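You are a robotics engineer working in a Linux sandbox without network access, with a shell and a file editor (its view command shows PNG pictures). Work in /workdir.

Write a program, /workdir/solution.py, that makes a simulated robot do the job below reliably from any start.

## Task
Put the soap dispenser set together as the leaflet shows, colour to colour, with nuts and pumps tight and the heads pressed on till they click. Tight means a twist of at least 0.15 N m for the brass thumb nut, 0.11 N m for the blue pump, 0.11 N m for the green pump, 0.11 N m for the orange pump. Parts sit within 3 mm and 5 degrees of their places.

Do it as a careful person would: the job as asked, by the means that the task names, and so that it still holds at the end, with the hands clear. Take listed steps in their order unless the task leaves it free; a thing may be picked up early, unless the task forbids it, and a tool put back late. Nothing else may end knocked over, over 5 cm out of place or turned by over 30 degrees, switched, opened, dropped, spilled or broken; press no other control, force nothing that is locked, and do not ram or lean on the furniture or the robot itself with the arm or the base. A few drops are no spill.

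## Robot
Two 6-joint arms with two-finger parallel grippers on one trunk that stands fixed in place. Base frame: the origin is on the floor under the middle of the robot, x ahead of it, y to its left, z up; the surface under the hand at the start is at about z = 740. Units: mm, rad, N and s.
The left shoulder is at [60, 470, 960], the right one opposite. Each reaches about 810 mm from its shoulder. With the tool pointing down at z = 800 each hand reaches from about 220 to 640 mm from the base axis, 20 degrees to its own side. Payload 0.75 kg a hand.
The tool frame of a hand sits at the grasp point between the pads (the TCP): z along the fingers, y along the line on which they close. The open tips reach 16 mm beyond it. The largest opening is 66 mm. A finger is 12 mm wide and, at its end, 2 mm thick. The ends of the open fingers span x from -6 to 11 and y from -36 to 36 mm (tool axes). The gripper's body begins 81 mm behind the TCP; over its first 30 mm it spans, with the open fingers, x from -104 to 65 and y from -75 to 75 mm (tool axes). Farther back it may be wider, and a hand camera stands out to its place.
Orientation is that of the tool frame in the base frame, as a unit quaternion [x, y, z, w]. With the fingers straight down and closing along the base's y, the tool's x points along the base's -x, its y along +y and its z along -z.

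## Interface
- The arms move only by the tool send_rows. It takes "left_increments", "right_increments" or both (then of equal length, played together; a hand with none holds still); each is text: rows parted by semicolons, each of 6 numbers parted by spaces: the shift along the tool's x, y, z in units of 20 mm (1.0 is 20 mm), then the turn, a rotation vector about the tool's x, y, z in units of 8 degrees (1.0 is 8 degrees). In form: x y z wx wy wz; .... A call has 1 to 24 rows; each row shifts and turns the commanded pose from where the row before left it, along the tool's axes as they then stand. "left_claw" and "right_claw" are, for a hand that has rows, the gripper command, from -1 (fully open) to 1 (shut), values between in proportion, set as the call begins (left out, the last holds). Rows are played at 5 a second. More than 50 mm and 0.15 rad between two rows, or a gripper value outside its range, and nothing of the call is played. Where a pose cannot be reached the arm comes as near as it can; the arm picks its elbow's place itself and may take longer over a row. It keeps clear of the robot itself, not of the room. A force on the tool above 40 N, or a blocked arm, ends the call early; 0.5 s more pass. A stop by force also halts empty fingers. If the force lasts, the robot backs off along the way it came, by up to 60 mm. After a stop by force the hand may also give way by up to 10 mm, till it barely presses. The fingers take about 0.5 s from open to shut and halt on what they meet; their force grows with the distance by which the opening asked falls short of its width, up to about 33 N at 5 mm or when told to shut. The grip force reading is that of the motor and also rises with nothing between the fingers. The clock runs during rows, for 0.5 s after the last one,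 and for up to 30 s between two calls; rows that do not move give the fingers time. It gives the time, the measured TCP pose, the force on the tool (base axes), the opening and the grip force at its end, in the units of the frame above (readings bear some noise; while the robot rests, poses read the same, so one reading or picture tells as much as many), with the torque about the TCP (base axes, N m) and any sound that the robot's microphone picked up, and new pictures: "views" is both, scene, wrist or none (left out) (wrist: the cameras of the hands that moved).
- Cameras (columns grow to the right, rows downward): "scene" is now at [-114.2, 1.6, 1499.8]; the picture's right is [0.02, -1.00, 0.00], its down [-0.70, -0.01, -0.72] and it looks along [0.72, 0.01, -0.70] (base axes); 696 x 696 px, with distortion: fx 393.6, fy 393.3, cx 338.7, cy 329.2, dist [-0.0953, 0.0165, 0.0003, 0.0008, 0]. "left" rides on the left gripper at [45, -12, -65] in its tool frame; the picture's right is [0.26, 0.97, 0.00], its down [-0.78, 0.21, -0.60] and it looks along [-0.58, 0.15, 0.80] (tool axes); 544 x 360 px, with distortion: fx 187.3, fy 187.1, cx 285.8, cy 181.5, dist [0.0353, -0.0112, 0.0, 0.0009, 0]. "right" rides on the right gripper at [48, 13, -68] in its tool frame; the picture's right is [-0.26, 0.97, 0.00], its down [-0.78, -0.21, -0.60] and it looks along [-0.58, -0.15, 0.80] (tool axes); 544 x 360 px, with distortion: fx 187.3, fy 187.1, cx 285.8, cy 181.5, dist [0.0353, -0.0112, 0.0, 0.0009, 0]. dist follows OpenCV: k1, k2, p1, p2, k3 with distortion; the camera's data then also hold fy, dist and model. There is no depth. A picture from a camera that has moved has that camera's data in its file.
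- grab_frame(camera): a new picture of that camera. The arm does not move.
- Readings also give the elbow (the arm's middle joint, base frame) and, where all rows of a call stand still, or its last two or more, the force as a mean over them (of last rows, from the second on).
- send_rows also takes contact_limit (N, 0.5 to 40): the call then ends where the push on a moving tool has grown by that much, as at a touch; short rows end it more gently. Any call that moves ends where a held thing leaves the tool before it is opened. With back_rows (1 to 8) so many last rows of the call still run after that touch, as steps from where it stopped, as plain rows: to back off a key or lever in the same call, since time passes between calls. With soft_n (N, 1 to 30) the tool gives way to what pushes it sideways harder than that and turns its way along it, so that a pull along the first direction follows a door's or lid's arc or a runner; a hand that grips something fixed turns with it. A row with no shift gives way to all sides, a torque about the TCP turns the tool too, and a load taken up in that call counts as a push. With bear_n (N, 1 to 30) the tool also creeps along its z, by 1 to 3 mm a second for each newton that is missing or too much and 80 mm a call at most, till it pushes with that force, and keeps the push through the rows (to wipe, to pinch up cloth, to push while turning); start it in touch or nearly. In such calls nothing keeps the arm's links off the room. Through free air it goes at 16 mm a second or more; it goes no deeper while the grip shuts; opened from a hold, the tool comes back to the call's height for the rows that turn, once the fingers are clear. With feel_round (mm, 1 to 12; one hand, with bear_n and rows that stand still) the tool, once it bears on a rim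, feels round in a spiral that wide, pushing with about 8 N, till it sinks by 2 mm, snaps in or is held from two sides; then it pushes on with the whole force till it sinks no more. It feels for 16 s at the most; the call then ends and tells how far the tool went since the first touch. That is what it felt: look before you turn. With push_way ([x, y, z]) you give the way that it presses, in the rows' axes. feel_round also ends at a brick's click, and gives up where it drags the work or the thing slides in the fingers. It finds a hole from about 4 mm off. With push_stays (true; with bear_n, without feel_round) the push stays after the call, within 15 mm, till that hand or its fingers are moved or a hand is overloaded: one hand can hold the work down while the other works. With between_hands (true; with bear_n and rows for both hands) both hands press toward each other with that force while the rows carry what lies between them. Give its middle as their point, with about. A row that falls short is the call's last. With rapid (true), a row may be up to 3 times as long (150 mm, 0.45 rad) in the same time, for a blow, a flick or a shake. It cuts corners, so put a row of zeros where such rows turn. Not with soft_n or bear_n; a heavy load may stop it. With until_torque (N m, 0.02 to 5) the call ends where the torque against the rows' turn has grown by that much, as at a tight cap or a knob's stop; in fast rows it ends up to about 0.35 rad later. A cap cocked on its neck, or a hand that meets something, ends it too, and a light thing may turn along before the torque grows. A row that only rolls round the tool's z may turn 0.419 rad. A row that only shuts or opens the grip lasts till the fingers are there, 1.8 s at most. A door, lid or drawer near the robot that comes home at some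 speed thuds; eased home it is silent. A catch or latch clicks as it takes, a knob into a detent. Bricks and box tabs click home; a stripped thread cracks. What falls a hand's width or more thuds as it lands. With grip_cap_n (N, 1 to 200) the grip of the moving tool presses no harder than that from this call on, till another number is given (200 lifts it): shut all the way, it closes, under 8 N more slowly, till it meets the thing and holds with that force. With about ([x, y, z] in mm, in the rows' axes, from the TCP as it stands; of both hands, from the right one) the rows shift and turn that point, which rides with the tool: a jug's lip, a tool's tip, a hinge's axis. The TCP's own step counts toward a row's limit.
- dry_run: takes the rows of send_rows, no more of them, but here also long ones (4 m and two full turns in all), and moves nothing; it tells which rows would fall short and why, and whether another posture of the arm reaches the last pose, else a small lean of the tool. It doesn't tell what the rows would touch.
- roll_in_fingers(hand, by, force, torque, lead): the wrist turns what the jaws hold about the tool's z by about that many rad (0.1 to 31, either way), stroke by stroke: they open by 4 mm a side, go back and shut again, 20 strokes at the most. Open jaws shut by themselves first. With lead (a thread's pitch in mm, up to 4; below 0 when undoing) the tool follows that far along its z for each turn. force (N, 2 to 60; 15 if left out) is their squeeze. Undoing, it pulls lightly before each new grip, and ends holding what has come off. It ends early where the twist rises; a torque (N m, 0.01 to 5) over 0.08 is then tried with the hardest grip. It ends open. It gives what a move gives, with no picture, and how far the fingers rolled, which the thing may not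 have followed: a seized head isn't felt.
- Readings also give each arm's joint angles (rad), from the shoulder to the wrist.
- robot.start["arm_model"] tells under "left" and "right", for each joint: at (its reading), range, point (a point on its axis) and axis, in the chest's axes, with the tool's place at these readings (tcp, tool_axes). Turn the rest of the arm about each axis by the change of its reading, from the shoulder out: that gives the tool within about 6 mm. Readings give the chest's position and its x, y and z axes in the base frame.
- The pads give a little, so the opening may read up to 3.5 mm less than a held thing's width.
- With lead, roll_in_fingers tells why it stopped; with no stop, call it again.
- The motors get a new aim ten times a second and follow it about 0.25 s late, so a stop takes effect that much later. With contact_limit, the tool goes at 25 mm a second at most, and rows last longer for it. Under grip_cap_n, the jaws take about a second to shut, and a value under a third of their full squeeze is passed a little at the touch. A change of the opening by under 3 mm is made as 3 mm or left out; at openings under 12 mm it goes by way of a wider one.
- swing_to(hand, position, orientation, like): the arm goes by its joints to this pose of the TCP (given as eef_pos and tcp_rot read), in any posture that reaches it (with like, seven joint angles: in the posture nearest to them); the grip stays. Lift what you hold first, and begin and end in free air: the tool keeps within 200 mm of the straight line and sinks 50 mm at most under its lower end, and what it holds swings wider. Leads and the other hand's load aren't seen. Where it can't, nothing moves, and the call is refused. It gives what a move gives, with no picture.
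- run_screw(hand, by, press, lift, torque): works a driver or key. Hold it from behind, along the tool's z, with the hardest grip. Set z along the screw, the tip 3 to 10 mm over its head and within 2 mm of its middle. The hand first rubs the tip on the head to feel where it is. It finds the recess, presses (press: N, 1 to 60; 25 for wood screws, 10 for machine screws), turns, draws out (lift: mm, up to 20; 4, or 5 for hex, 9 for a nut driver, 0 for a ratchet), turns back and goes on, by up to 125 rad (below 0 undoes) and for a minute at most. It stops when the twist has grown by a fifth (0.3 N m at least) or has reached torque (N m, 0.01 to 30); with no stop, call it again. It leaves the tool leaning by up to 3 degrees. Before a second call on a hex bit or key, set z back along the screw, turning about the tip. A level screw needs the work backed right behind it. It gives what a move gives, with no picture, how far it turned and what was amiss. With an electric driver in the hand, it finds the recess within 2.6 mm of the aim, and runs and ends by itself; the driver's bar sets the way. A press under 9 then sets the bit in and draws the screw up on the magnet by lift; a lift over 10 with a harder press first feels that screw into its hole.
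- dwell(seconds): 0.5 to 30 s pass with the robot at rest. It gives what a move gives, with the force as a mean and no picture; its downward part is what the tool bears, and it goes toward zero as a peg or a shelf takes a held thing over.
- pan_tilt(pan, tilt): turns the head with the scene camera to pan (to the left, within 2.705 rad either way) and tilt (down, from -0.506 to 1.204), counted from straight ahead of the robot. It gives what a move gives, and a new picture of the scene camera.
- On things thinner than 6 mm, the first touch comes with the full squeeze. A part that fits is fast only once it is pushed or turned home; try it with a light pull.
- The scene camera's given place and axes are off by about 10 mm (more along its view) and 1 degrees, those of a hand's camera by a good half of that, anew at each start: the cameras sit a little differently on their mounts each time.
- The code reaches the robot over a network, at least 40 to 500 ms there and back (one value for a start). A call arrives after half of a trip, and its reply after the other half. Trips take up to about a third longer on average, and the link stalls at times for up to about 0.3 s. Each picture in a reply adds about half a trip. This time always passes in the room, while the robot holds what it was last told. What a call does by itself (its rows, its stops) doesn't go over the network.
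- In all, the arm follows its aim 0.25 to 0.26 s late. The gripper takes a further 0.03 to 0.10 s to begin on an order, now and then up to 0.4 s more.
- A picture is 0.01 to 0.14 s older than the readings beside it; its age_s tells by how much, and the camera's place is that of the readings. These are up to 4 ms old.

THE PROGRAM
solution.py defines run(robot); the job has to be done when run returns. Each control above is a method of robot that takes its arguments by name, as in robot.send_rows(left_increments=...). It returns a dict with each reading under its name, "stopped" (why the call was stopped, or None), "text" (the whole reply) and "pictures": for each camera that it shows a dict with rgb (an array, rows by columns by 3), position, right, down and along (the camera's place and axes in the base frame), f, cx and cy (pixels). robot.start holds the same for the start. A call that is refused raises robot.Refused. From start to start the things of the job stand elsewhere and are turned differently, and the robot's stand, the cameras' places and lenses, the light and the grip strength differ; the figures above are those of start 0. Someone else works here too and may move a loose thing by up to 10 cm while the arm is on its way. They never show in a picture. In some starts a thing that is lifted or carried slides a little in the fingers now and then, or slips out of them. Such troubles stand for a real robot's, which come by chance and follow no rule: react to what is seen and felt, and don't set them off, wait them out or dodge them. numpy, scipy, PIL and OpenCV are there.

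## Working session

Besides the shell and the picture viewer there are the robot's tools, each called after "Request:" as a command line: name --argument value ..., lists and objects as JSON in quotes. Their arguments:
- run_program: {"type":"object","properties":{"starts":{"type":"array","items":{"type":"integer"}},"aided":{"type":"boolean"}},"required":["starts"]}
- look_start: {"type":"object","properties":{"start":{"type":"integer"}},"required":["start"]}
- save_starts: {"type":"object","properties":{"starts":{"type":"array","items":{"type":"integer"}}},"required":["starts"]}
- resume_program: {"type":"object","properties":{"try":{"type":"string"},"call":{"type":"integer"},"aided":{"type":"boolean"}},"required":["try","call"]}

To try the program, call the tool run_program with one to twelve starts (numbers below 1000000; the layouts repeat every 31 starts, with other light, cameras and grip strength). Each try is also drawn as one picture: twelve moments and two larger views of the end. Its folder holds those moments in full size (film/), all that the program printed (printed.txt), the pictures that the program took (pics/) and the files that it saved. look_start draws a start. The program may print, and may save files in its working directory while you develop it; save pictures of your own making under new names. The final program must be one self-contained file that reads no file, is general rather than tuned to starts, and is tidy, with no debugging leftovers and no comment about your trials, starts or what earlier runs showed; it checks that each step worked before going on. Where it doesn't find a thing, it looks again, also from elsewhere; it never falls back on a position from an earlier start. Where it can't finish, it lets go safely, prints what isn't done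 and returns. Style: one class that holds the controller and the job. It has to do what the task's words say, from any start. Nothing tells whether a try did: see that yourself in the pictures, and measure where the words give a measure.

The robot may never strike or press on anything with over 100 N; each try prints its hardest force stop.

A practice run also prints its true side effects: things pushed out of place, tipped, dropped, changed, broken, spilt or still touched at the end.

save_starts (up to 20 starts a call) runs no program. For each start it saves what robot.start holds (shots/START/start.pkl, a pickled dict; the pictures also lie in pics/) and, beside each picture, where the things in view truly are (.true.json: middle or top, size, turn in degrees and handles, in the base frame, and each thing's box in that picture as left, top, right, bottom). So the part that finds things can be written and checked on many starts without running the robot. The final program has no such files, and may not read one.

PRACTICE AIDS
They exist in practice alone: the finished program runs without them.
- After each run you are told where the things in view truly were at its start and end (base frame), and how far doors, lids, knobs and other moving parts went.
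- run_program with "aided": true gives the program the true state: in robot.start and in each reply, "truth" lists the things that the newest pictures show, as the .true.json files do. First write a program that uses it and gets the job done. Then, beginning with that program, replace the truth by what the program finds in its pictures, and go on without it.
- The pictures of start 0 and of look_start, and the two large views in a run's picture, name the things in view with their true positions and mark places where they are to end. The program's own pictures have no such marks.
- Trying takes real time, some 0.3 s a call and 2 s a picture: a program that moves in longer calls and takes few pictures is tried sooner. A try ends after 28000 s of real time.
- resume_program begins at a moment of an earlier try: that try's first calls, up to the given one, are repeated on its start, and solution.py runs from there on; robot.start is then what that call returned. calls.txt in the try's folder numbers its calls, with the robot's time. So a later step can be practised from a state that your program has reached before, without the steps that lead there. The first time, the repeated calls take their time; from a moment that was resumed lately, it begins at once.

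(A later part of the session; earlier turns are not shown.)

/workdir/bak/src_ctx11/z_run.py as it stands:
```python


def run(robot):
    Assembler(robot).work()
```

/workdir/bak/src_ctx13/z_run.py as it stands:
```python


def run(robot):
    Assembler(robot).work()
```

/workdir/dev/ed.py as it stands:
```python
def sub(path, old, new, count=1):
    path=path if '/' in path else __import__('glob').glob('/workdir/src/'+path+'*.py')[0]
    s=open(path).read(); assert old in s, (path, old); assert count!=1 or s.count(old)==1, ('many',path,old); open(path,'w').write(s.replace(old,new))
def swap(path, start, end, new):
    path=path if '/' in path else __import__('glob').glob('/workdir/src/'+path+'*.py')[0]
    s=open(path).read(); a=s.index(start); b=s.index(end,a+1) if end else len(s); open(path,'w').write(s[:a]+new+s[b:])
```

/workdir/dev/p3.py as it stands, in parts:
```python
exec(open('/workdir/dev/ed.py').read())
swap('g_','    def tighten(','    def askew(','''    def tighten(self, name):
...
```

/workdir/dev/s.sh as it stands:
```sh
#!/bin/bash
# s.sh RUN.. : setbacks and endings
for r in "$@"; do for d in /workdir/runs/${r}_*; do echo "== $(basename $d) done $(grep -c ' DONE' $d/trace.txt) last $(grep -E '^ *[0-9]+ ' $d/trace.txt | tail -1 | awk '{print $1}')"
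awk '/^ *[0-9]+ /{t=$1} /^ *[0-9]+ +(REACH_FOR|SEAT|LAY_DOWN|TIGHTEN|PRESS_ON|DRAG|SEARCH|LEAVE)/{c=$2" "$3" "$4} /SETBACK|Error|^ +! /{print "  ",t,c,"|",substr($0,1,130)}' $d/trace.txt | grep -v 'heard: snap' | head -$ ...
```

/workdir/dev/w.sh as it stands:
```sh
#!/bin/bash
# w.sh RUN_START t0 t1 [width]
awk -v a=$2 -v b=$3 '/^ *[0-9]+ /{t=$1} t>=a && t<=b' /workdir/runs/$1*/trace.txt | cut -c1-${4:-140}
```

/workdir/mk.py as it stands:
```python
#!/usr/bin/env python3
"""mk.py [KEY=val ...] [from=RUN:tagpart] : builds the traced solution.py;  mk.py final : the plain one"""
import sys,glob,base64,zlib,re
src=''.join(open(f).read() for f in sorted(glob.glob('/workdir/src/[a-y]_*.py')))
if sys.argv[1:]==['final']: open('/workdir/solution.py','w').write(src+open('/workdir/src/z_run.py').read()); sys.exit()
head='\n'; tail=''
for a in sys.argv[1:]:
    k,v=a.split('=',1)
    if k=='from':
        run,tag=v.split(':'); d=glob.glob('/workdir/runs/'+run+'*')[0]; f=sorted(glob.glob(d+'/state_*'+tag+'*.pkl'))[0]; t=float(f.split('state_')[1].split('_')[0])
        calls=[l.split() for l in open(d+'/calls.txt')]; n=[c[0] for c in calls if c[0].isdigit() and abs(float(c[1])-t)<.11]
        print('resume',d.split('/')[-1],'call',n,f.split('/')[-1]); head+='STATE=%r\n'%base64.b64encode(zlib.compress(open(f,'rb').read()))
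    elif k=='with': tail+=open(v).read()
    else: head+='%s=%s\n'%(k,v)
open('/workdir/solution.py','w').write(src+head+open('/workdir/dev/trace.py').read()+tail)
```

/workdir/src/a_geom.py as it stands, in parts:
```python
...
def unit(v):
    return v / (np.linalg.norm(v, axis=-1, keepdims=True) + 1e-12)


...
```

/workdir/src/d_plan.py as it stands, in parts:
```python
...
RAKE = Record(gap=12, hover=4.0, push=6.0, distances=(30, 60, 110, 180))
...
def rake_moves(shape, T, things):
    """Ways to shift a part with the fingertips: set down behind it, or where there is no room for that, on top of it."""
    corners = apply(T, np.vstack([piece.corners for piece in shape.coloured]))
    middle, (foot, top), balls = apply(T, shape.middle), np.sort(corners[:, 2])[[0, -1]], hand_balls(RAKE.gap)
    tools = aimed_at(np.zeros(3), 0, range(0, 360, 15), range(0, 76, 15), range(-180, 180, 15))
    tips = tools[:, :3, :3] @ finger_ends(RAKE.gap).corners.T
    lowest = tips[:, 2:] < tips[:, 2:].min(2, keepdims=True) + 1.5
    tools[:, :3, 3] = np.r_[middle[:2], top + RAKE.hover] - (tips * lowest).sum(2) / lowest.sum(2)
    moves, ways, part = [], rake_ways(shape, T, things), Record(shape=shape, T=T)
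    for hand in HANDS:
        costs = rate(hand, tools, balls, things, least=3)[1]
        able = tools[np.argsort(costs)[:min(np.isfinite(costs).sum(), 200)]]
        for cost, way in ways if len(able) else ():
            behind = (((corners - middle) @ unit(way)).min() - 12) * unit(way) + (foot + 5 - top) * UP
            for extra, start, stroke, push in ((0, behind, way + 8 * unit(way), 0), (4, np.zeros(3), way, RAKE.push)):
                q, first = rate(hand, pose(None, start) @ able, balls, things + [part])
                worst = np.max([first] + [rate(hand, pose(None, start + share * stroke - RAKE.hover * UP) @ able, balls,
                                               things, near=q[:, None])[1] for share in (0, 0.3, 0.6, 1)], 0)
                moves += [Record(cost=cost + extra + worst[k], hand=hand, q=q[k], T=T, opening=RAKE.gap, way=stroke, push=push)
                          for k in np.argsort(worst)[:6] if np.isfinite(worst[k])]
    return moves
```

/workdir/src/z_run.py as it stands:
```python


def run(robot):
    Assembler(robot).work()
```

```bash
cd /workdir; for s in 10 14; do echo == $s; grep -E "RAKED|SETBACK|REACH_FOR|!|Error" runs/070_start$s/trace.txt | cut -c1-130; done
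```

```text
== 10
 233  REACH_FOR green head right c11 w0 tilt30 e2.17
 272 RAKED green head push 1 way [-35.   60.6] went [-26.3  37.7  -3.9   0. ] lean 0 -> 69
 276  REACH_FOR green head right c16 w0 tilt30 e2.26
 317 RAKED green head push 0 way [ 20.2 -75.3] went [-14.1 -49.8   0.5   0. ] lean 69 -> 69
 321  REACH_FOR green head right c17 w0 tilt30 e2.42
 358 RAKED green head push 1 way [ 0. 70.] went [ 0.1 -0.3 -0.1  0. ] lean 69 -> 69
 362  REACH_FOR blue head left c11 w0 tilt30 e1.28
 428 RAKED blue head push 1 way [18.1 67.6] went [-3.9  9.7 -0.   0. ] lean 0 -> 0
 432  REACH_FOR blue head right c7 w0 tilt30 e1.51
SETBACK the blue head isn't as it was
 491  REACH_FOR blue head left c11 w0 tilt30 e1.35
 556 RAKED blue head push 1 way [18.1 67.6] went [-10.2   4.8  -3.7   0. ] lean 0 -> 69
 560  REACH_FOR left nut right c12 w0 tilt30 e1.33
 629 RAKED left nut push 1 way [-18.1 -67.6] went [-7.9 -4.5  1.5  0. ] lean 0 -> 0
 632  REACH_FOR left nut left c7 w0 tilt30 e1.26
 680 RAKED left nut push 0 way [-20.2  75.3] went [-20.5  68.1  -0.8   0. ] lean 0 -> 0
 683  REACH_FOR right nut left c11 w0 tilt30 e1.11
 747 RAKED right nut push 1 way [ 0. 70.] went [ 1.7 14.1 -0.7  0. ] lean 0 -> 0
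 750  REACH_FOR right nut left c8 w0 tilt30 e1.00
 794 RAKED right nut push 0 way [-20.2  75.3] went [-17.6  69.   -0.4   0. ] lean 0 -> 0
 797  REACH_FOR green pump right c11 w0 tilt30 e1.18
 840 RAKED green pump push 1 way [18.1 67.6] went [-3.3 15.7 -0.2  0. ] lean 88 -> 89
 842  REACH_FOR green pump right c11 w0 tilt30 e0.99
SETBACK the right arm can't follow its way
== 14
 224  REACH_FOR green head right c11 w0 tilt30 e1.46
 290 RAKED green head push 1 way [35.  60.6] went [47.   8.1 -6.6  0. ] lean 0 -> 180
 294  REACH_FOR green head right c6 w0 tilt30 e1.33
 335 RAKED green head push 0 way [ 75.3 -20.2] went [ 50.8 -27.8   0.3   0. ] lean 180 -> 180
 339  REACH_FOR green head right c11 w0 tilt30 e1.20
 379 RAKED green head push 1 way [-49.5 -49.5] went [-42.4 -45.4  -0.2   0. ] lean 180 -> 180
 383  REACH_FOR blue head right c11 w0 tilt30 e1.08
 417 RAKED blue head push 1 way [ 35.  -60.6] went [ 1.9 -7.8 -1.9  0. ] lean 0 -> 29
 420  REACH_FOR blue head right c14 w0 tilt45 e1.10
 459 RAKED blue head push 0 way [20.2 75.3] went [18.2 58.   1.4  0. ] lean 29 -> 29
 463  REACH_FOR blue head right c10 w0 tilt30 e1.04
 500 RAKED blue head push 1 way [ 18.1 -67.6] went [-0.5 -0.9 -0.2  0. ] lean 29 -> 29
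 504  REACH_FOR left nut left c11 w0 tilt30 e1.35
 548 RAKED left nut push 1 way [35.  60.6] went [31.8 55.7  0.2  0. ] lean 0 -> 0
 551  REACH_FOR left nut left c7 w0 tilt30 e1.17
 592 RAKED left nut push 0 way [ -0. -78.] went [ -7.  -70.6  -0.1   0. ] lean 0 -> 0
 594  REACH_FOR right nut right c12 w0 tilt45 e1.06
 638 RAKED right nut push 1 way [ 35.  -60.6] went [ 24.1 -51.3  -0.3   0. ] lean 0 -> 0
 641  REACH_FOR right nut right c10 w0 tilt30 e0.86
 680 RAKED right nut push 0 way [ 39.  -67.5] went [ 37.2 -56.1   0.6   0. ] lean 0 -> 0
 682  REACH_FOR green pump right c11 w0 tilt30 e2.43
 724 RAKED green pump push 1 way [18.1 67.6] went [16.6 67.3  2.5  0. ] lean 90 -> 88
 726  REACH_FOR green pump right c9 w0 tilt30 e1.84
 767 RAKED green pump push 0 way [-39.  -67.5] went [-14.8   1.   -0.1   0. ] lean 88 -> 89
```

```bash
cd /workdir && python - <<'E'
exec(open('dev/ed.py').read())
sub('d','(4, np.zeros(3), way, RAKE.push)','(4, -5 * unit(way), way, RAKE.push)')
E
dev/w.sh 067_start186 2255 2420 150 | grep -v "refit [a-z]* *[a-z]* 0\.[5-9]" | grep -v "grip 0\.[6-9]" | head -70
```

```text
2255  PRESS right 20
2261  turn 9/9  gap 24.4/33 [-10.2  -2.3 154. ] yaw 15.0 tilt 0 stand [553.0, 50.0] -86.0 -83.0
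SETBACK the right arm can't follow its way
2262 RECOVER green head
2269 FACE_FRONT green head
2269  REACH_FOR green head left c4 w26 tilt40 e1.03 turn-25
2284  turn -25/-25  gap 24.4/33 [-12.    0.8 154. ] yaw -9.0 tilt 1 stand [553.0, 50.0] -86.0 -92.0
2285  PRESS left 20
2291  turn -7/-7  gap 24.4/33 [ -9.9   1.7 154. ] yaw -16.0 tilt 0 stand [553.0, 50.0] -86.0 -92.0
2294  turn 19/19  gap 24.4/33 [-11.3  -3.2 154. ] yaw 2.0 tilt 1 stand [553.0, 50.0] -86.0 -81.0
2296  turn -5/-5  gap 24.4/33 [-11.   -0.2 154. ] yaw -2.0 tilt 0 stand [553.0, 50.0] -86.0 -85.0
2300  LEAVE left green head
2303 DONE green head [-12.    0.8 153. ] yaw -3.0 tilt 1 stand [553.0, 50.0] -86.0 bottle -85.0 real 2635
2303 REACH_FOR orange head left c6 w26 tilt50 e1.74
2318  refit rest 0.43/-0.6 d [0. 0. 0.] err [-3.2 -5.  -0.1] l0/0
2322 grip 0.59/0.2 gap 24.4 d [-0.1  0.  -0.1] [ 0. -0. -1.] err [-2.8 -0.6  0.6] l2/0
2325 SEAT orange head left c4 w26 tilt50 e0.99
SETBACK the left arm has no free way
2327 RECOVER orange head
2329 SEAT orange head left c6 w26 tilt50 e0.74
2340  peck [-2.5  1.8 -2.2]
2344  peck [ 0.6 -1.6 -2.7]
2348  peck [-1.7  0.6 -2.7]
2351  peck [-0.  -0.4 -2.6]
2355  peck [-0.1 -0.4 -2.6]
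2359  peck [ 0.6 -6.1  3. ]
2363  peck [-1.7  0.2 -0.9]
2364 PRESS_ON orange head
2364  PRESS left 25
     ! heard: snap
2370  LEAVE left orange head
2374 FACE_FRONT orange head
2374  REACH_FOR orange head right c15 w26 tilt40 e0.70 turn96
2392  turn 96/96  gap 24.4/33 [  5.9  11.4 154. ] yaw 246.0 tilt 1 stand [553.0, 50.0] -86.0 -81.0
2395  LEAVE right orange head
SETBACK the orange head doesn't seem to sit right
2398 RECOVER orange head
2401  SEARCH stand
```

```bash
cd /workdir && dev/w.sh 067_start173 290 480 150 | grep -v "refit [a-z]* *[a-z]* 0\.[5-9]" | head -50;  dev/w.sh 067_start173 1090 1345 150 | grep -v "refit [a-z]* *[a-z]* 0\.[5-9]" | head -50
```

```text
 299 grip 0.77/-1.1 gap 19.0 d [-5.3  1.1  4.7] [1. 3. 2.] err [ 1.   2.5 -4.1] l4/0
 308 grip 0.89/-0.9 gap 19.0 d [ 0.3 -0.1  0. ] [-0. -0.  0.] err [ 1.1  3.2 -3.9] l4/0
 308 SEAT green bottle left c1 w22 tilt13 e1.23
 313  grip 0.79/-0.9 gap 19.0 d [-0.2 -0.1  0.2] [0. 0. 0.] err [-1.6  1.2 -4.5] l0/4
SETBACK the green bottle isn't held well enough
 313 RECOVER green bottle
 319 LAY_DOWN left left c5 w22 tilt13 e1.88
 325  grip 0.89/-0.9 gap 19.0 d [ 0.1  0.1 -0. ] [ 0. -0. -0.] err [ 1.2  4.7 -5.5] l0/4
 333  SEARCH green bottle
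 351   found green bottle [-2.8  4.6 -0.8] l1/0
 351 REACH_FOR green bottle left c1 w22 tilt10 e1.79
 372 grip 0.86/-1.1 gap 19.5 d [-5.1  0.8  6.1] [0. 3. 1.] err [ 0.7  5.  -6.4] l4/0
 381 grip 0.91/-0.9 gap 19.5 d [-0.2  0.   0.2] [-0.  0. -0.] err [ 0.9  5.9 -6.5] l4/0
SETBACK the green bottle isn't held well enough
 381 RECOVER green bottle
 383 LAY_DOWN left left c5 w22 tilt13 e1.80
 388  grip 0.85/-0.7 gap 19.5 d [ 0.2 -0.2 -0. ] [ 0. -0.  0.] err [ 0.3  3.1 -5.8] l0/4
 396  SEARCH green bottle
 414   found green bottle [-3.   4.7 -1. ] l1/0
 414 REACH_FOR green bottle left c1 w22 tilt19 e1.90
 434 grip 0.75/0.6 gap 20.6 d [-0.7  0.1  0.4] [-0. -0.  0.] err [-2.1  5.4 -3.1] l1/1
 438 grip 0.75/0.6 gap 20.6 d [-0.5  0.1  0.4] [-0.  0. -0.] err [-1.   6.3 -3. ] l1/1
 438 SEAT green bottle left c0 w22 tilt20 e1.47
 443  grip 0.74/0.8 gap 20.6 d [ 0.2 -0.4 -0.3] [-0. -0. -0.] err [-0.4  3.5 -2.2] l0/0
 446  grip 0.75/0.8 gap 20.6 d [-0.1  0.1  0.1] [-0.  0. -0.] err [-1.   4.4 -2. ] l0/0
 451  peck [ 0.7  1.1 12.1]
 456  LEAVE left green bottle
 460 DONE green bottle [-1.  0. 70.] yaw -2.0 tilt 0 stand [468.0, 100.0] -90.0 bottle -92.0 real 572
 460 REACH_FOR blue bottle left c1 w22 tilt10 e2.33
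 473 grip 0.79/0.7 gap 20.4 d [-0.1 -0.1  1.3] [-0. -0. -0.] err [-3.5  4.3 -1.9] l0/0
 478 grip 0.82/0.7 gap 20.4 d [-0.6  0.   0.6] [ 0.  0. -0.] err [-2.3  4.8 -2.5] l0/1
 478 SEAT blue bottle left c1 w22 tilt10 e1.53
1195  turn -46/-46 0.2 gap 25.1/16 [  1.   0. 123.] yaw 17.0 tilt 0 stand [467.0, 101.0] -90.0 
1212  turn -46/-46 0.2 gap 24.9/22 [ -1.5   0.  123. ] yaw -29.0 tilt 0 stand [467.0, 101.0] -89.0 
1233  turn -46/-46 0.2 gap 24.6/25 [ -1.5   0.  123. ] yaw -72.0 tilt 0 stand [467.0, 101.0] -89.0 
1250  turn -46/-46 0.2 gap 24.6/33 [ -0.5  -0.  122. ] yaw 242.0 tilt 0 stand [468.0, 101.0] -89.0 
1270  turn -46/-46 0.2 gap 24.6/33 [ -0.5  -0.  122. ] yaw 198.0 tilt 0 stand [467.0, 100.0] -89.0 
1288  turn -46/-46 0.2 gap 24.6/33 [ -0.5  -0.  123. ] yaw 152.0 tilt 0 stand [468.0, 100.0] -89.0 
1306  turn -46/-46 0.2 gap 24.6/33 [  0.5  -0.  122. ] yaw 108.0 tilt 0 stand [468.0, 101.0] -89.0 
1325  turn -46/-46 0.2 gap 24.4/33 [ -0.5  -0.  122. ] yaw 66.0 tilt 0 stand [469.0, 101.0] -89.0 
SETBACK something is in the right hand's way
1334 RECOVER right nut
1338 TIGHTEN right nut
1338  REACH_FOR right nut right c10 w24 tilt35 e1.11 turn-132
```

```bash
cd /workdir && dev/w.sh 067_start173 985 1195 150 | grep -v "refit [a-z]* *[a-z]* 0\.[5-9]" | head -40;  dev/w.sh 067_start173 1338 1420 150 | grep -v "refit [a-z]* *[a-z]* 0\.[5-9]" | head -50; dev/w.sh 067_start173 1530 1680 150 | grep -v "refit [a-z]* *[a-z]* 0\.[5-9]"
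```

```text
1195  turn -46/-46 0.2 gap 25.1/16 [  1.   0. 123.] yaw 17.0 tilt 0 stand [467.0, 101.0] -90.0 
1338 TIGHTEN right nut
1338  REACH_FOR right nut right c10 w24 tilt35 e1.11 turn-132
1358  turn -20/-132 0.06 gap 25.1/13 [ -0.5  -0.  122. ] yaw 51.0 tilt 0 stand [468.0, 101.0] -89.0 
1369  turn -5/-46 0.2 gap 23.5/16 [ -0.5  -0.  122. ] yaw 51.0 tilt 0 stand [468.0, 100.0] -89.0 
1382  turn -8/-46 0.2 gap 23.5/16 [ -0.5  -0.  122. ] yaw 50.0 tilt 0 stand [468.0, 100.0] -89.0 
1385  LEAVE right right nut
1389 DONE right nut [ -0.5  -0.  122. ] yaw 50.0 tilt 0 stand [468.0, 100.0] -89.0 bottle  real 1427
1389 REACH_FOR blue pump right c11 w30 tilt32 e2.10
1409 grip 0.93/0.3 gap 28.8 d [ 0.1  0.3 -1.5] [ 0. -0. -0.] err [ 4.2  2.6 -0.2] l91/89
1412 grip 0.81/0.2 gap 28.8 d [ 0.  -0.   0.1] [ 0. -0. -0.] err [3.9 3.1 0.3] l91/90
1412 LAY_DOWN right right c10 w30 tilt32 e1.12
1420  grip 0.71/0.3 gap 28.8 d [-0.2 -0.   0.1] [-0.  0.  0.] err [-2.4  1.7 -0.9] l88/86
     ! 1610 STOP send stopped in row 8 (left hand): the held thing left the tool; the commanded pose is now the  [468. 198. 875.] [ 399. -543. 1152.]
SETBACK the left arm stopped: stopped in row 8 (left hand): the held thing left the tool; the commanded pose is now the measured one
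1610 RECOVER blue pump
1619 TIGHTEN blue pump
1619  REACH_FOR blue pump left c6 w30 tilt30 e1.67 turn-189
1635  turn -5/-189 0.06 gap 29.5/9 [ 1.5 -0.  87. ] yaw 111.0 tilt 0 stand [468.0, 101.0] -89.0 91.0
1652  turn -46/-46 0.15 gap 28.8/16 [-2.5  2.1 87. ] yaw 104.0 tilt 3 stand [468.0, 101.0] -89.0 84.0
1656  refit blue pump 0.17/0.1 d [0. 0. 0.] err [ 2.7  3.  -1.8] l0/3
1662  turn -5/-46 0.15 gap 28.8/18 [-0.5  1.  87. ] yaw 106.0 tilt 1 stand [468.0, 101.0] -89.0 85.0
1671  turn -2/-46 0.15 gap 29.0/19 [-0.5  0.  87. ] yaw 106.0 tilt 0 stand [468.0, 101.0] -89.0 85.0
1674  LEAVE left blue pump
1678 DONE blue pump [ 0.5  0.  86. ] yaw 106.0 tilt 0 stand [468.0, 101.0] -89.0 bottle 86.0 real 1763
1678 REACH_FOR green pump left c13 w12 tilt47 e0.95
```

```bash
cd /workdir && ./mk.py TRIES=6 && python -c "import ast;ast.parse(open('solution.py').read())"
```

```text
(no output)
```

Request:
run_program --starts '[157,158,161,164,169,170,171,172]' --aided true

```text
start 157: the program ran to its end; ended at 2522 s after 1161 calls; force stops 0; side effects: none; picture: runs/071_start157/film.png
truly, at the start (base frame, mm): neck bar middle [313.0, 50.0, 759.0], turned -90.0 degrees; blue dispenser bottle middle [396.0, 351.0, 800.0], turned 3.0 degrees; green dispenser bottle middle [271.0, 261.0, 800.0], turned -144.0 degrees; orange dispenser bottle middle [270.0, 388.0, 800.0], turned 152.0 degrees; brass thumb nut middle [453.0, 451.0, 748.0], turned -121.0 degrees; brass thumb nut middle [612.0, 96.0, 748.0], turned 17.0 degrees; blue pump middle [545.0, -73.0, 754.0], turned -104.0 degrees; blue pump head middle [264.0, -304.0, 751.0], turned -155.0 degrees; green pump middle [229.0, -151.0, 746.0], turned 72.0 degrees; green pump head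 middle [408.0, -237.0, 751.0], turned 3.0 degrees; orange pump middle [378.0, -113.0, 755.0], turned -130.0 degrees; orange pump head middle [386.0, 111.0, 751.0], turned -102.0 degrees; bar rest middle [313.0, 50.0, 748.0], turned -90.0 degrees; dispenser stand middle [468.0, 50.0, 803.0], turned -90.0 degrees; peg board middle [348.0, -260.0, 752.0], turned -90.0 degrees; pump holder middle [488.0, -270.0, 794.0], turned -90.0 degrees
truly, at the end (base frame, mm): neck bar middle [468.0, 50.0, 850.0], turned -90.0 degrees; blue dispenser bottle middle [468.0, 136.0, 810.0], turned -93.0 degrees; green dispenser bottle middle [468.0, 51.0, 810.0], turned -89.0 degrees; orange dispenser bottle middle [467.0, -35.0, 810.0], turned -88.0 degrees; brass thumb nut middle [468.0, 194.0, 862.0], turned -169.0 degrees; brass thumb nut middle [467.0, -92.0, 862.0], turned 15.0 degrees; blue pump middle [468.0, 136.0, 826.0], turned 8.0 degrees; blue pump head middle [457.0, 136.0, 893.0], turned -91.0 degrees; green pump middle [468.0, 51.0, 826.0], turned -47.0 degrees; green pump head middle [456.0, 51.0, 893.0], turned -88.0 degrees; orange pump middle [467.0, -35.0, 826.0], turned -16.0 degrees; orange pump head middle [456.0, -35.0, 893.0], turned -90.0 degrees
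12 done; real 3046

start 158: the program ran to its end; ended at 2343 s after 1239 calls; force stops 0; side effects: none; picture: runs/071_start158/film.png
truly, at the start (base frame, mm): neck bar middle [359.0, -2.0, 759.0], turned -85.0 degrees; blue dispenser bottle middle [385.0, 362.0, 800.0], turned 165.0 degrees; green dispenser bottle middle [291.0, 230.0, 800.0], turned -59.0 degrees; orange dispenser bottle middle [440.0, 453.0, 800.0], turned 100.0 degrees; brass thumb nut middle [561.0, 63.0, 748.0], turned -33.0 degrees; brass thumb nut middle [682.0, 298.0, 748.0], turned -1.0 degrees; blue pump middle [466.0, -445.0, 754.0], turned 159.0 degrees; blue pump head middle [312.0, -312.0, 751.0], turned 105.0 degrees; green pump middle [244.0, -137.0, 754.0], turned -105.0 degrees; green pump head middle [581.0, -299.0, 751.0], turned 99.0 degrees; orange pump middle [448.0, -371.0, 758.0], turned 114.0 degrees; orange pump head middle [358.0, -211.0, 751.0], turned 98.0 degrees; bar rest middle [359.0, -2.0, 748.0], turned -85.0 degrees; dispenser stand middle [468.0, 0.0, 803.0], turned -90.0 degrees; peg board middle [347.0, -324.0, 752.0], turned -88.0 degrees; pump holder middle [489.0, -335.0, 794.0], turned -86.0 degrees
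truly, at the end (base frame, mm): neck bar middle [472.0, -1.0, 850.0], turned -89.0 degrees; blue dispenser bottle middle [470.0, 86.0, 810.0], turned 91.0 degrees; green dispenser bottle middle [470.0, 1.0, 810.0], turned -91.0 degrees; orange dispenser bottle middle [472.0, -85.0, 810.0], turned -88.0 degrees; brass thumb nut middle [473.0, -143.0, 862.0], turned -113.0 degrees; brass thumb nut middle [469.0, 143.0, 862.0], turned -44.0 degrees; blue pump middle [470.0, 86.0, 826.0], turned 23.0 degrees; blue pump head middle [458.0, 86.0, 893.0], turned -89.0 degrees; green pump middle [470.0, 1.0, 826.0], turned 5.0 degrees; green pump head middle [459.0, 1.0, 893.0], turned -90.0 degrees; orange pump middle [472.0, -85.0, 826.0], turned -53.0 degrees; orange pump head middle [460.0, -85.0, 893.0], turned -90.0 degrees; pump holder middle [489.0, -335.0, 794.0], turned -86.0 degrees
12 done; real 2921

start 161: the program ran to its end; ended at 2078 s after 1175 calls; force stops 0; side effects: none; picture: runs/071_start161/film.png
truly, at the start (base frame, mm): neck bar middle [334.0, 69.0, 759.0], turned -86.0 degrees; blue dispenser bottle middle [412.0, 304.0, 800.0], turned -85.0 degrees; green dispenser bottle middle [597.0, 354.0, 800.0], turned -62.0 degrees; orange dispenser bottle middle [376.0, 394.0, 800.0], turned -82.0 degrees; brass thumb nut middle [652.0, 192.0, 748.0], turned 113.0 degrees; brass thumb nut middle [545.0, 133.0, 748.0], turned 103.0 degrees; blue pump middle [652.0, -146.0, 754.0], turned 57.0 degrees; blue pump head middle [234.0, -230.0, 751.0], turned -16.0 degrees; green pump middle [317.0, -427.0, 754.0], turned 135.0 degrees; green pump head middle [258.0, -402.0, 751.0], turned -20.0 degrees; orange pump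 middle [491.0, -445.0, 754.0], turned 77.0 degrees; orange pump head middle [381.0, -296.0, 751.0], turned -87.0 degrees; bar rest middle [334.0, 69.0, 748.0], turned -86.0 degrees; dispenser stand middle [468.0, 0.0, 803.0], turned -90.0 degrees; peg board middle [337.0, -283.0, 752.0], turned -95.0 degrees
truly, at the end (base frame, mm): neck bar middle [459.0, 0.0, 850.0], turned -88.0 degrees; blue dispenser bottle middle [457.0, 87.0, 810.0], turned -90.0 degrees; green dispenser bottle middle [459.0, 2.0, 810.0], turned -90.0 degrees; orange dispenser bottle middle [461.0, -83.0, 810.0], turned -86.0 degrees; brass thumb nut middle [455.0, 144.0, 862.0], turned 52.0 degrees; brass thumb nut middle [462.0, -142.0, 862.0], turned -155.0 degrees; blue pump middle [457.0, 87.0, 826.0], turned -13.0 degrees; blue pump head middle [445.0, 86.0, 893.0], turned -89.0 degrees; green pump middle [459.0, 2.0, 826.0], turned -12.0 degrees; green pump head middle [447.0, 1.0, 893.0], turned -87.0 degrees; orange pump middle [461.0, -83.0, 826.0], turned -15.0 degrees; orange pump head middle [449.0, -83.0, 893.0], turned -88.0 degrees; pump holder middle [546.0, -358.0, 794.0], turned -98.0 degrees
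12 done; real 2769

start 164: the program ran to its end; ended at 2185 s after 1156 calls; force stops 0; side effects: none; picture: runs/071_start164/film.png
truly, at the start (base frame, mm): neck bar middle [315.0, 107.0, 759.0], turned -90.0 degrees; blue dispenser bottle middle [219.0, 492.0, 800.0], turned 68.0 degrees; green dispenser bottle middle [237.0, 324.0, 800.0], turned -26.0 degrees; orange dispenser bottle middle [324.0, 446.0, 800.0], turned 67.0 degrees; brass thumb nut middle [316.0, 330.0, 748.0], turned 111.0 degrees; blue pump middle [533.0, -161.0, 754.0], turned -134.0 degrees; green pump middle [524.0, -17.0, 754.0], turned 52.0 degrees; green pump head middle [411.0, -438.0, 751.0], turned 101.0 degrees; orange pump middle [393.0, -189.0, 754.0], turned 69.0 degrees; orange pump head middle [321.0, -392.0, 751.0], turned -29.0 degrees; bar rest middle [315.0, 107.0, 748.0], turned -90.0 degrees; dispenser stand middle [418.0, 50.0, 803.0], turned -90.0 degrees; peg board middle [298.0, -260.0, 752.0], turned -90.0 degrees; pump holder middle [438.0, -270.0, 794.0], turned -90.0 degrees; leaflet middle [716.0, 19.0, 873.0], turned -90.0 degrees
truly, at the end (base frame, mm): neck bar middle [418.0, 51.0, 850.0], turned 90.0 degrees; blue dispenser bottle middle [418.0, 135.0, 810.0], turned -92.0 degrees; green dispenser bottle middle [418.0, 50.0, 810.0], turned 88.0 degrees; orange dispenser bottle middle [418.0, -35.0, 810.0], turned -92.0 degrees; brass thumb nut middle [419.0, 193.0, 862.0], turned 127.0 degrees; brass thumb nut middle [418.0, -93.0, 862.0], turned -53.0 degrees; blue pump middle [418.0, 135.0, 826.0], turned -13.0 degrees; blue pump head middle [407.0, 135.0, 893.0], turned -90.0 degrees; green pump middle [418.0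, 50.0, 826.0], turned 2.0 degrees; green pump head middle [407.0, 50.0, 893.0], turned -89.0 degrees; orange pump middle [418.0, -35.0, 826.0], turned -31.0 degrees; orange pump head middle [406.0, -35.0, 893.0], turned -90.0 degrees
12 done; real 2752

start 169: the program ran to its end; ended at 2068 s after 1046 calls; force stops 0; side effects: none; picture: runs/071_start169/film.png
truly, at the start (base frame, mm): neck bar middle [358.0, 77.0, 759.0], turned -87.0 degrees; blue dispenser bottle middle [278.0, 288.0, 800.0], turned -172.0 degrees; green dispenser bottle middle [613.0, 248.0, 800.0], turned 145.0 degrees; orange dispenser bottle middle [363.0, 520.0, 800.0], turned 170.0 degrees; brass thumb nut middle [606.0, -74.0, 748.0], turned 149.0 degrees; brass thumb nut middle [463.0, 426.0, 748.0], turned 151.0 degrees; blue pump middle [400.0, -483.0, 754.0], turned 129.0 degrees; green pump middle [236.0, -303.0, 754.0], turned 96.0 degrees; green pump head middle [246.0, -126.0, 751.0], turned 161.0 degrees; orange pump middle [608.0, -6.0, 754.0], turned 60.0 degrees; orange pump head middle [343.0, -380.0, 763.0], turned 71.0 degrees; bar rest middle [358.0, 77.0, 748.0], turned -87.0 degrees; dispenser stand middle [468.0, 50.0, 803.0], turned -90.0 degrees; pump holder middle [488.0, -270.0, 794.0], turned -90.0 degrees; peg board middle [365.0, -304.0, 752.0], turned -91.0 degrees
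truly, at the end (base frame, mm): neck bar middle [467.0, 52.0, 850.0], turned -89.0 degrees; blue dispenser bottle middle [465.0, 135.0, 810.0], turned -91.0 degrees; green dispenser bottle middle [466.0, 51.0, 810.0], turned 92.0 degrees; orange dispenser bottle middle [467.0, -33.0, 810.0], turned -87.0 degrees; brass thumb nut middle [467.0, -92.0, 862.0], turned 89.0 degrees; brass thumb nut middle [464.0, 194.0, 862.0], turned 97.0 degrees; blue pump middle [465.0, 135.0, 826.0], turned -95.0 degrees; blue pump head middle [454.0, 136.0, 893.0], turned -91.0 degrees; green pump middle [466.0, 51.0, 826.0], turned 22.0 degrees; green pump head middle [455.0, 51.0, 893.0], turned -89.0 degrees; orange pump middle [467.0, -33.0, 826.0], turned -47.0 degrees; orange pump head middle [455.0, -33.0, 893.0], turned -89.0 degrees
12 done; real 2654

start 170: the program ran to its end; ended at 2151 s after 1236 calls; force stops 0; side effects: none; picture: runs/071_start170/film.png
truly, at the start (base frame, mm): neck bar middle [371.0, 129.0, 759.0], turned -87.0 degrees; blue dispenser bottle middle [567.0, 206.0, 800.0], turned -117.0 degrees; green dispenser bottle middle [377.0, 349.0, 800.0], turned 180.0 degrees; orange dispenser bottle middle [342.0, 453.0, 800.0], turned 110.0 degrees; brass thumb nut middle [258.0, 246.0, 748.0], turned -154.0 degrees; brass thumb nut middle [296.0, 382.0, 748.0], turned -180.0 degrees; blue pump middle [535.0, -369.0, 754.0], turned -65.0 degrees; blue pump head middle [275.0, -191.0, 751.0], turned 17.0 degrees; green pump middle [568.0, -88.0, 754.0], turned 139.0 degrees; green pump head middle [324.0, -355.0, 751.0], turned 73.0 degrees; orange pump middle [561.0, 60.0, 754.0], turned 133.0 degrees; orange pump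 head middle [427.0, -236.0, 763.0], turned 0.0 degrees; bar rest middle [371.0, 129.0, 748.0], turned -87.0 degrees; dispenser stand middle [468.0, 50.0, 803.0], turned -90.0 degrees; peg board middle [383.0, -318.0, 752.0], turned -110.0 degrees; pump holder middle [564.0, -281.0, 794.0], turned -71.0 degrees
truly, at the end (base frame, mm): neck bar middle [465.0, 50.0, 850.0], turned -89.0 degrees; blue dispenser bottle middle [462.0, 136.0, 810.0], turned -89.0 degrees; green dispenser bottle middle [464.0, 51.0, 810.0], turned 92.0 degrees; orange dispenser bottle middle [466.0, -34.0, 810.0], turned -87.0 degrees; brass thumb nut middle [467.0, -91.0, 862.0], turned -54.0 degrees; brass thumb nut middle [460.0, 195.0, 862.0], turned 73.0 degrees; blue pump middle [462.0, 136.0, 826.0], turned 25.0 degrees; blue pump head middle [450.0, 136.0, 893.0], turned -89.0 degrees; green pump middle [464.0, 51.0, 826.0], turned -5.0 degrees; green pump head middle [453.0, 50.0, 893.0], turned -88.0 degrees; orange pump middle [466.0, -34.0, 826.0], turned -22.0 degrees; orange pump head middle [454.0, -34.0, 893.0], turned -89.0 degrees
12 done; real 2749

start 171: the program ran to its end; ended at 2559 s after 1294 calls; force stops 0; side effects: none; picture: runs/071_start171/film.png
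truly, at the start (base frame, mm): neck bar middle [272.0, -81.0, 759.0], turned -93.0 degrees; blue dispenser bottle middle [402.0, 275.0, 800.0], turned -149.0 degrees; green dispenser bottle middle [366.0, 156.0, 800.0], turned 126.0 degrees; orange dispenser bottle middle [388.0, 382.0, 800.0], turned 163.0 degrees; brass thumb nut middle [555.0, 19.0, 748.0], turned -32.0 degrees; brass thumb nut middle [460.0, 169.0, 748.0], turned 114.0 degrees; blue pump middle [621.0, -175.0, 753.0], turned 171.0 degrees; blue pump head middle [381.0, -154.0, 751.0], turned 27.0 degrees; green pump middle [630.0, -559.0, 754.0], turned -136.0 degrees; green pump head middle [276.0, -425.0, 751.0], turned -147.0 degrees; orange pump middle [610.0, -88.0, 754.0], turned 89.0 degrees; orange pump head middle [240.0, -298.0, 751.0], turned 32.0 degrees; peg board middle [348.0, -410.0, 752.0], turned -90.0 degrees; pump holder middle [522.0, -477.0, 794.0], turned -58.0 degrees; bar rest middle [272.0, -81.0, 748.0], turned -93.0 degrees; dispenser stand middle [468.0, -100.0, 803.0], turned -90.0 degrees
truly, at the end (base frame, mm): neck bar middle [485.0, -96.0, 850.0], turned -96.0 degrees; blue dispenser bottle middle [494.0, -13.0, 810.0], turned 89.0 degrees; green dispenser bottle middle [485.0, -98.0, 810.0], turned 86.0 degrees; orange dispenser bottle middle [476.0, -182.0, 810.0], turned 85.0 degrees; brass thumb nut middle [470.0, -240.0, 862.0], turned -43.0 degrees; brass thumb nut middle [499.0, 45.0, 862.0], turned 54.0 degrees; blue pump middle [494.0, -13.0, 826.0], turned -1.0 degrees; blue pump head middle [482.0, -12.0, 894.0], turned -95.0 degrees; green pump middle [485.0, -98.0, 826.0], turned 3.0 degrees; green pump head middle [474.0, -97.0, 894.0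], turned -96.0 degrees; orange pump middle [476.0, -182.0, 826.0], turned -43.0 degrees; orange pump head middle [465.0, -181.0, 893.0], turned -96.0 degrees; pump holder middle [522.0, -477.0, 794.0], turned -58.0 degrees; peg board middle [348.0, -410.0, 752.0], turned -90.0 degrees
12 done; real 3082

start 172: the program ran to its end; ended at 1981 s after 1094 calls; force stops 0; side effects: none; picture: runs/071_start172/film.png
truly, at the start (base frame, mm): neck bar middle [292.0, -13.0, 759.0], turned -93.0 degrees; blue dispenser bottle middle [663.0, 298.0, 800.0], turned -132.0 degrees; green dispenser bottle middle [454.0, 237.0, 800.0], turned 99.0 degrees; orange dispenser bottle middle [475.0, 379.0, 800.0], turned 148.0 degrees; brass thumb nut middle [273.0, 192.0, 748.0], turned -32.0 degrees; brass thumb nut middle [256.0, 388.0, 748.0], turned -22.0 degrees; blue pump middle [604.0, -341.0, 754.0], turned -174.0 degrees; blue pump head middle [257.0, -277.0, 751.0], turned 17.0 degrees; green pump middle [398.0, -473.0, 754.0], turned 88.0 degrees; green pump head middle [538.0, -475.0, 751.0], turned -56.0 degrees; orange pump middle [269.0, -446.0, 754.0], turned -99.0 degrees; orange pump head middle [588.0, -132.0, 751.0], turned -71.0 degrees; bar rest middle [292.0, -13.0, 748.0], turned -93.0 degrees; dispenser stand middle [468.0, 0.0, 803.0], turned -90.0 degrees; peg board middle [348.0, -310.0, 752.0], turned -90.0 degrees; pump holder middle [530.0, -288.0, 794.0], turned -95.0 degrees
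truly, at the end (base frame, mm): neck bar middle [468.0, 2.0, 850.0], turned -90.0 degrees; blue dispenser bottle middle [466.0, 85.0, 810.0], turned -88.0 degrees; green dispenser bottle middle [467.0, 0.0, 810.0], turned 89.0 degrees; orange dispenser bottle middle [469.0, -84.0, 810.0], turned 92.0 degrees; brass thumb nut middle [468.0, -142.0, 862.0], turned 176.0 degrees; brass thumb nut middle [467.0, 144.0, 862.0], turned 68.0 degrees; blue pump middle [466.0, 85.0, 826.0], turned 22.0 degrees; blue pump head middle [455.0, 85.0, 893.0], turned -89.0 degrees; green pump middle [467.0, 0.0, 826.0], turned -13.0 degrees; green pump head middle [456.0, 0.0, 893.0], turned -90.0 degrees; orange pump middle [469.0, -84.0, 826.0], turned -18.0 degrees; orange pump head middle [457.0, -84.0, 893.0], turned -88.0 degrees
12 done; real 2681
```

```bash
cd /workdir; N=14 dev/s.sh 071
```

```text
== 071_start157 done 12 last 2518
   283 REACH_FOR blue pump | SETBACK there is no room to take the blue pump that way
   1376 SEAT blue pump | SETBACK the blue bottle isn't as it was
== 071_start158 done 12 last 2340
   400 REACH_FOR blue bottle | SETBACK the blue bottle isn't held well enough
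== 071_start161 done 12 last 2075
   1893 REACH_FOR green head | SETBACK the green head isn't as it was
== 071_start164 done 12 last 2181
   1952 REACH_FOR green head | SETBACK the green head isn't as it was
== 071_start169 done 12 last 2064
== 071_start170 done 12 last 2148
   1179 REACH_FOR blue pump | SETBACK there is no room to take the blue pump that way
   1321 REACH_FOR blue pump |      ! 1400 STOP send stopped in row 1 (left hand): the held thing left the tool; the commanded pose is now the  [475. 156. 875.] 
   1321 REACH_FOR blue pump | SETBACK the left arm stopped: stopped in row 1 (left hand): the held thing left the tool; the commanded pose is now the measured o
   1957 REACH_FOR orange head | SETBACK the orange head isn't as it was
   2001 REACH_FOR orange head | SETBACK the orange head isn't held well enough
== 071_start171 done 12 last 2556
   760 REACH_FOR left nut | SETBACK the fingers miss the left nut
   2046 SEAT orange pump | SETBACK the orange bottle isn't as it was
== 071_start172 done 12 last 1977
```

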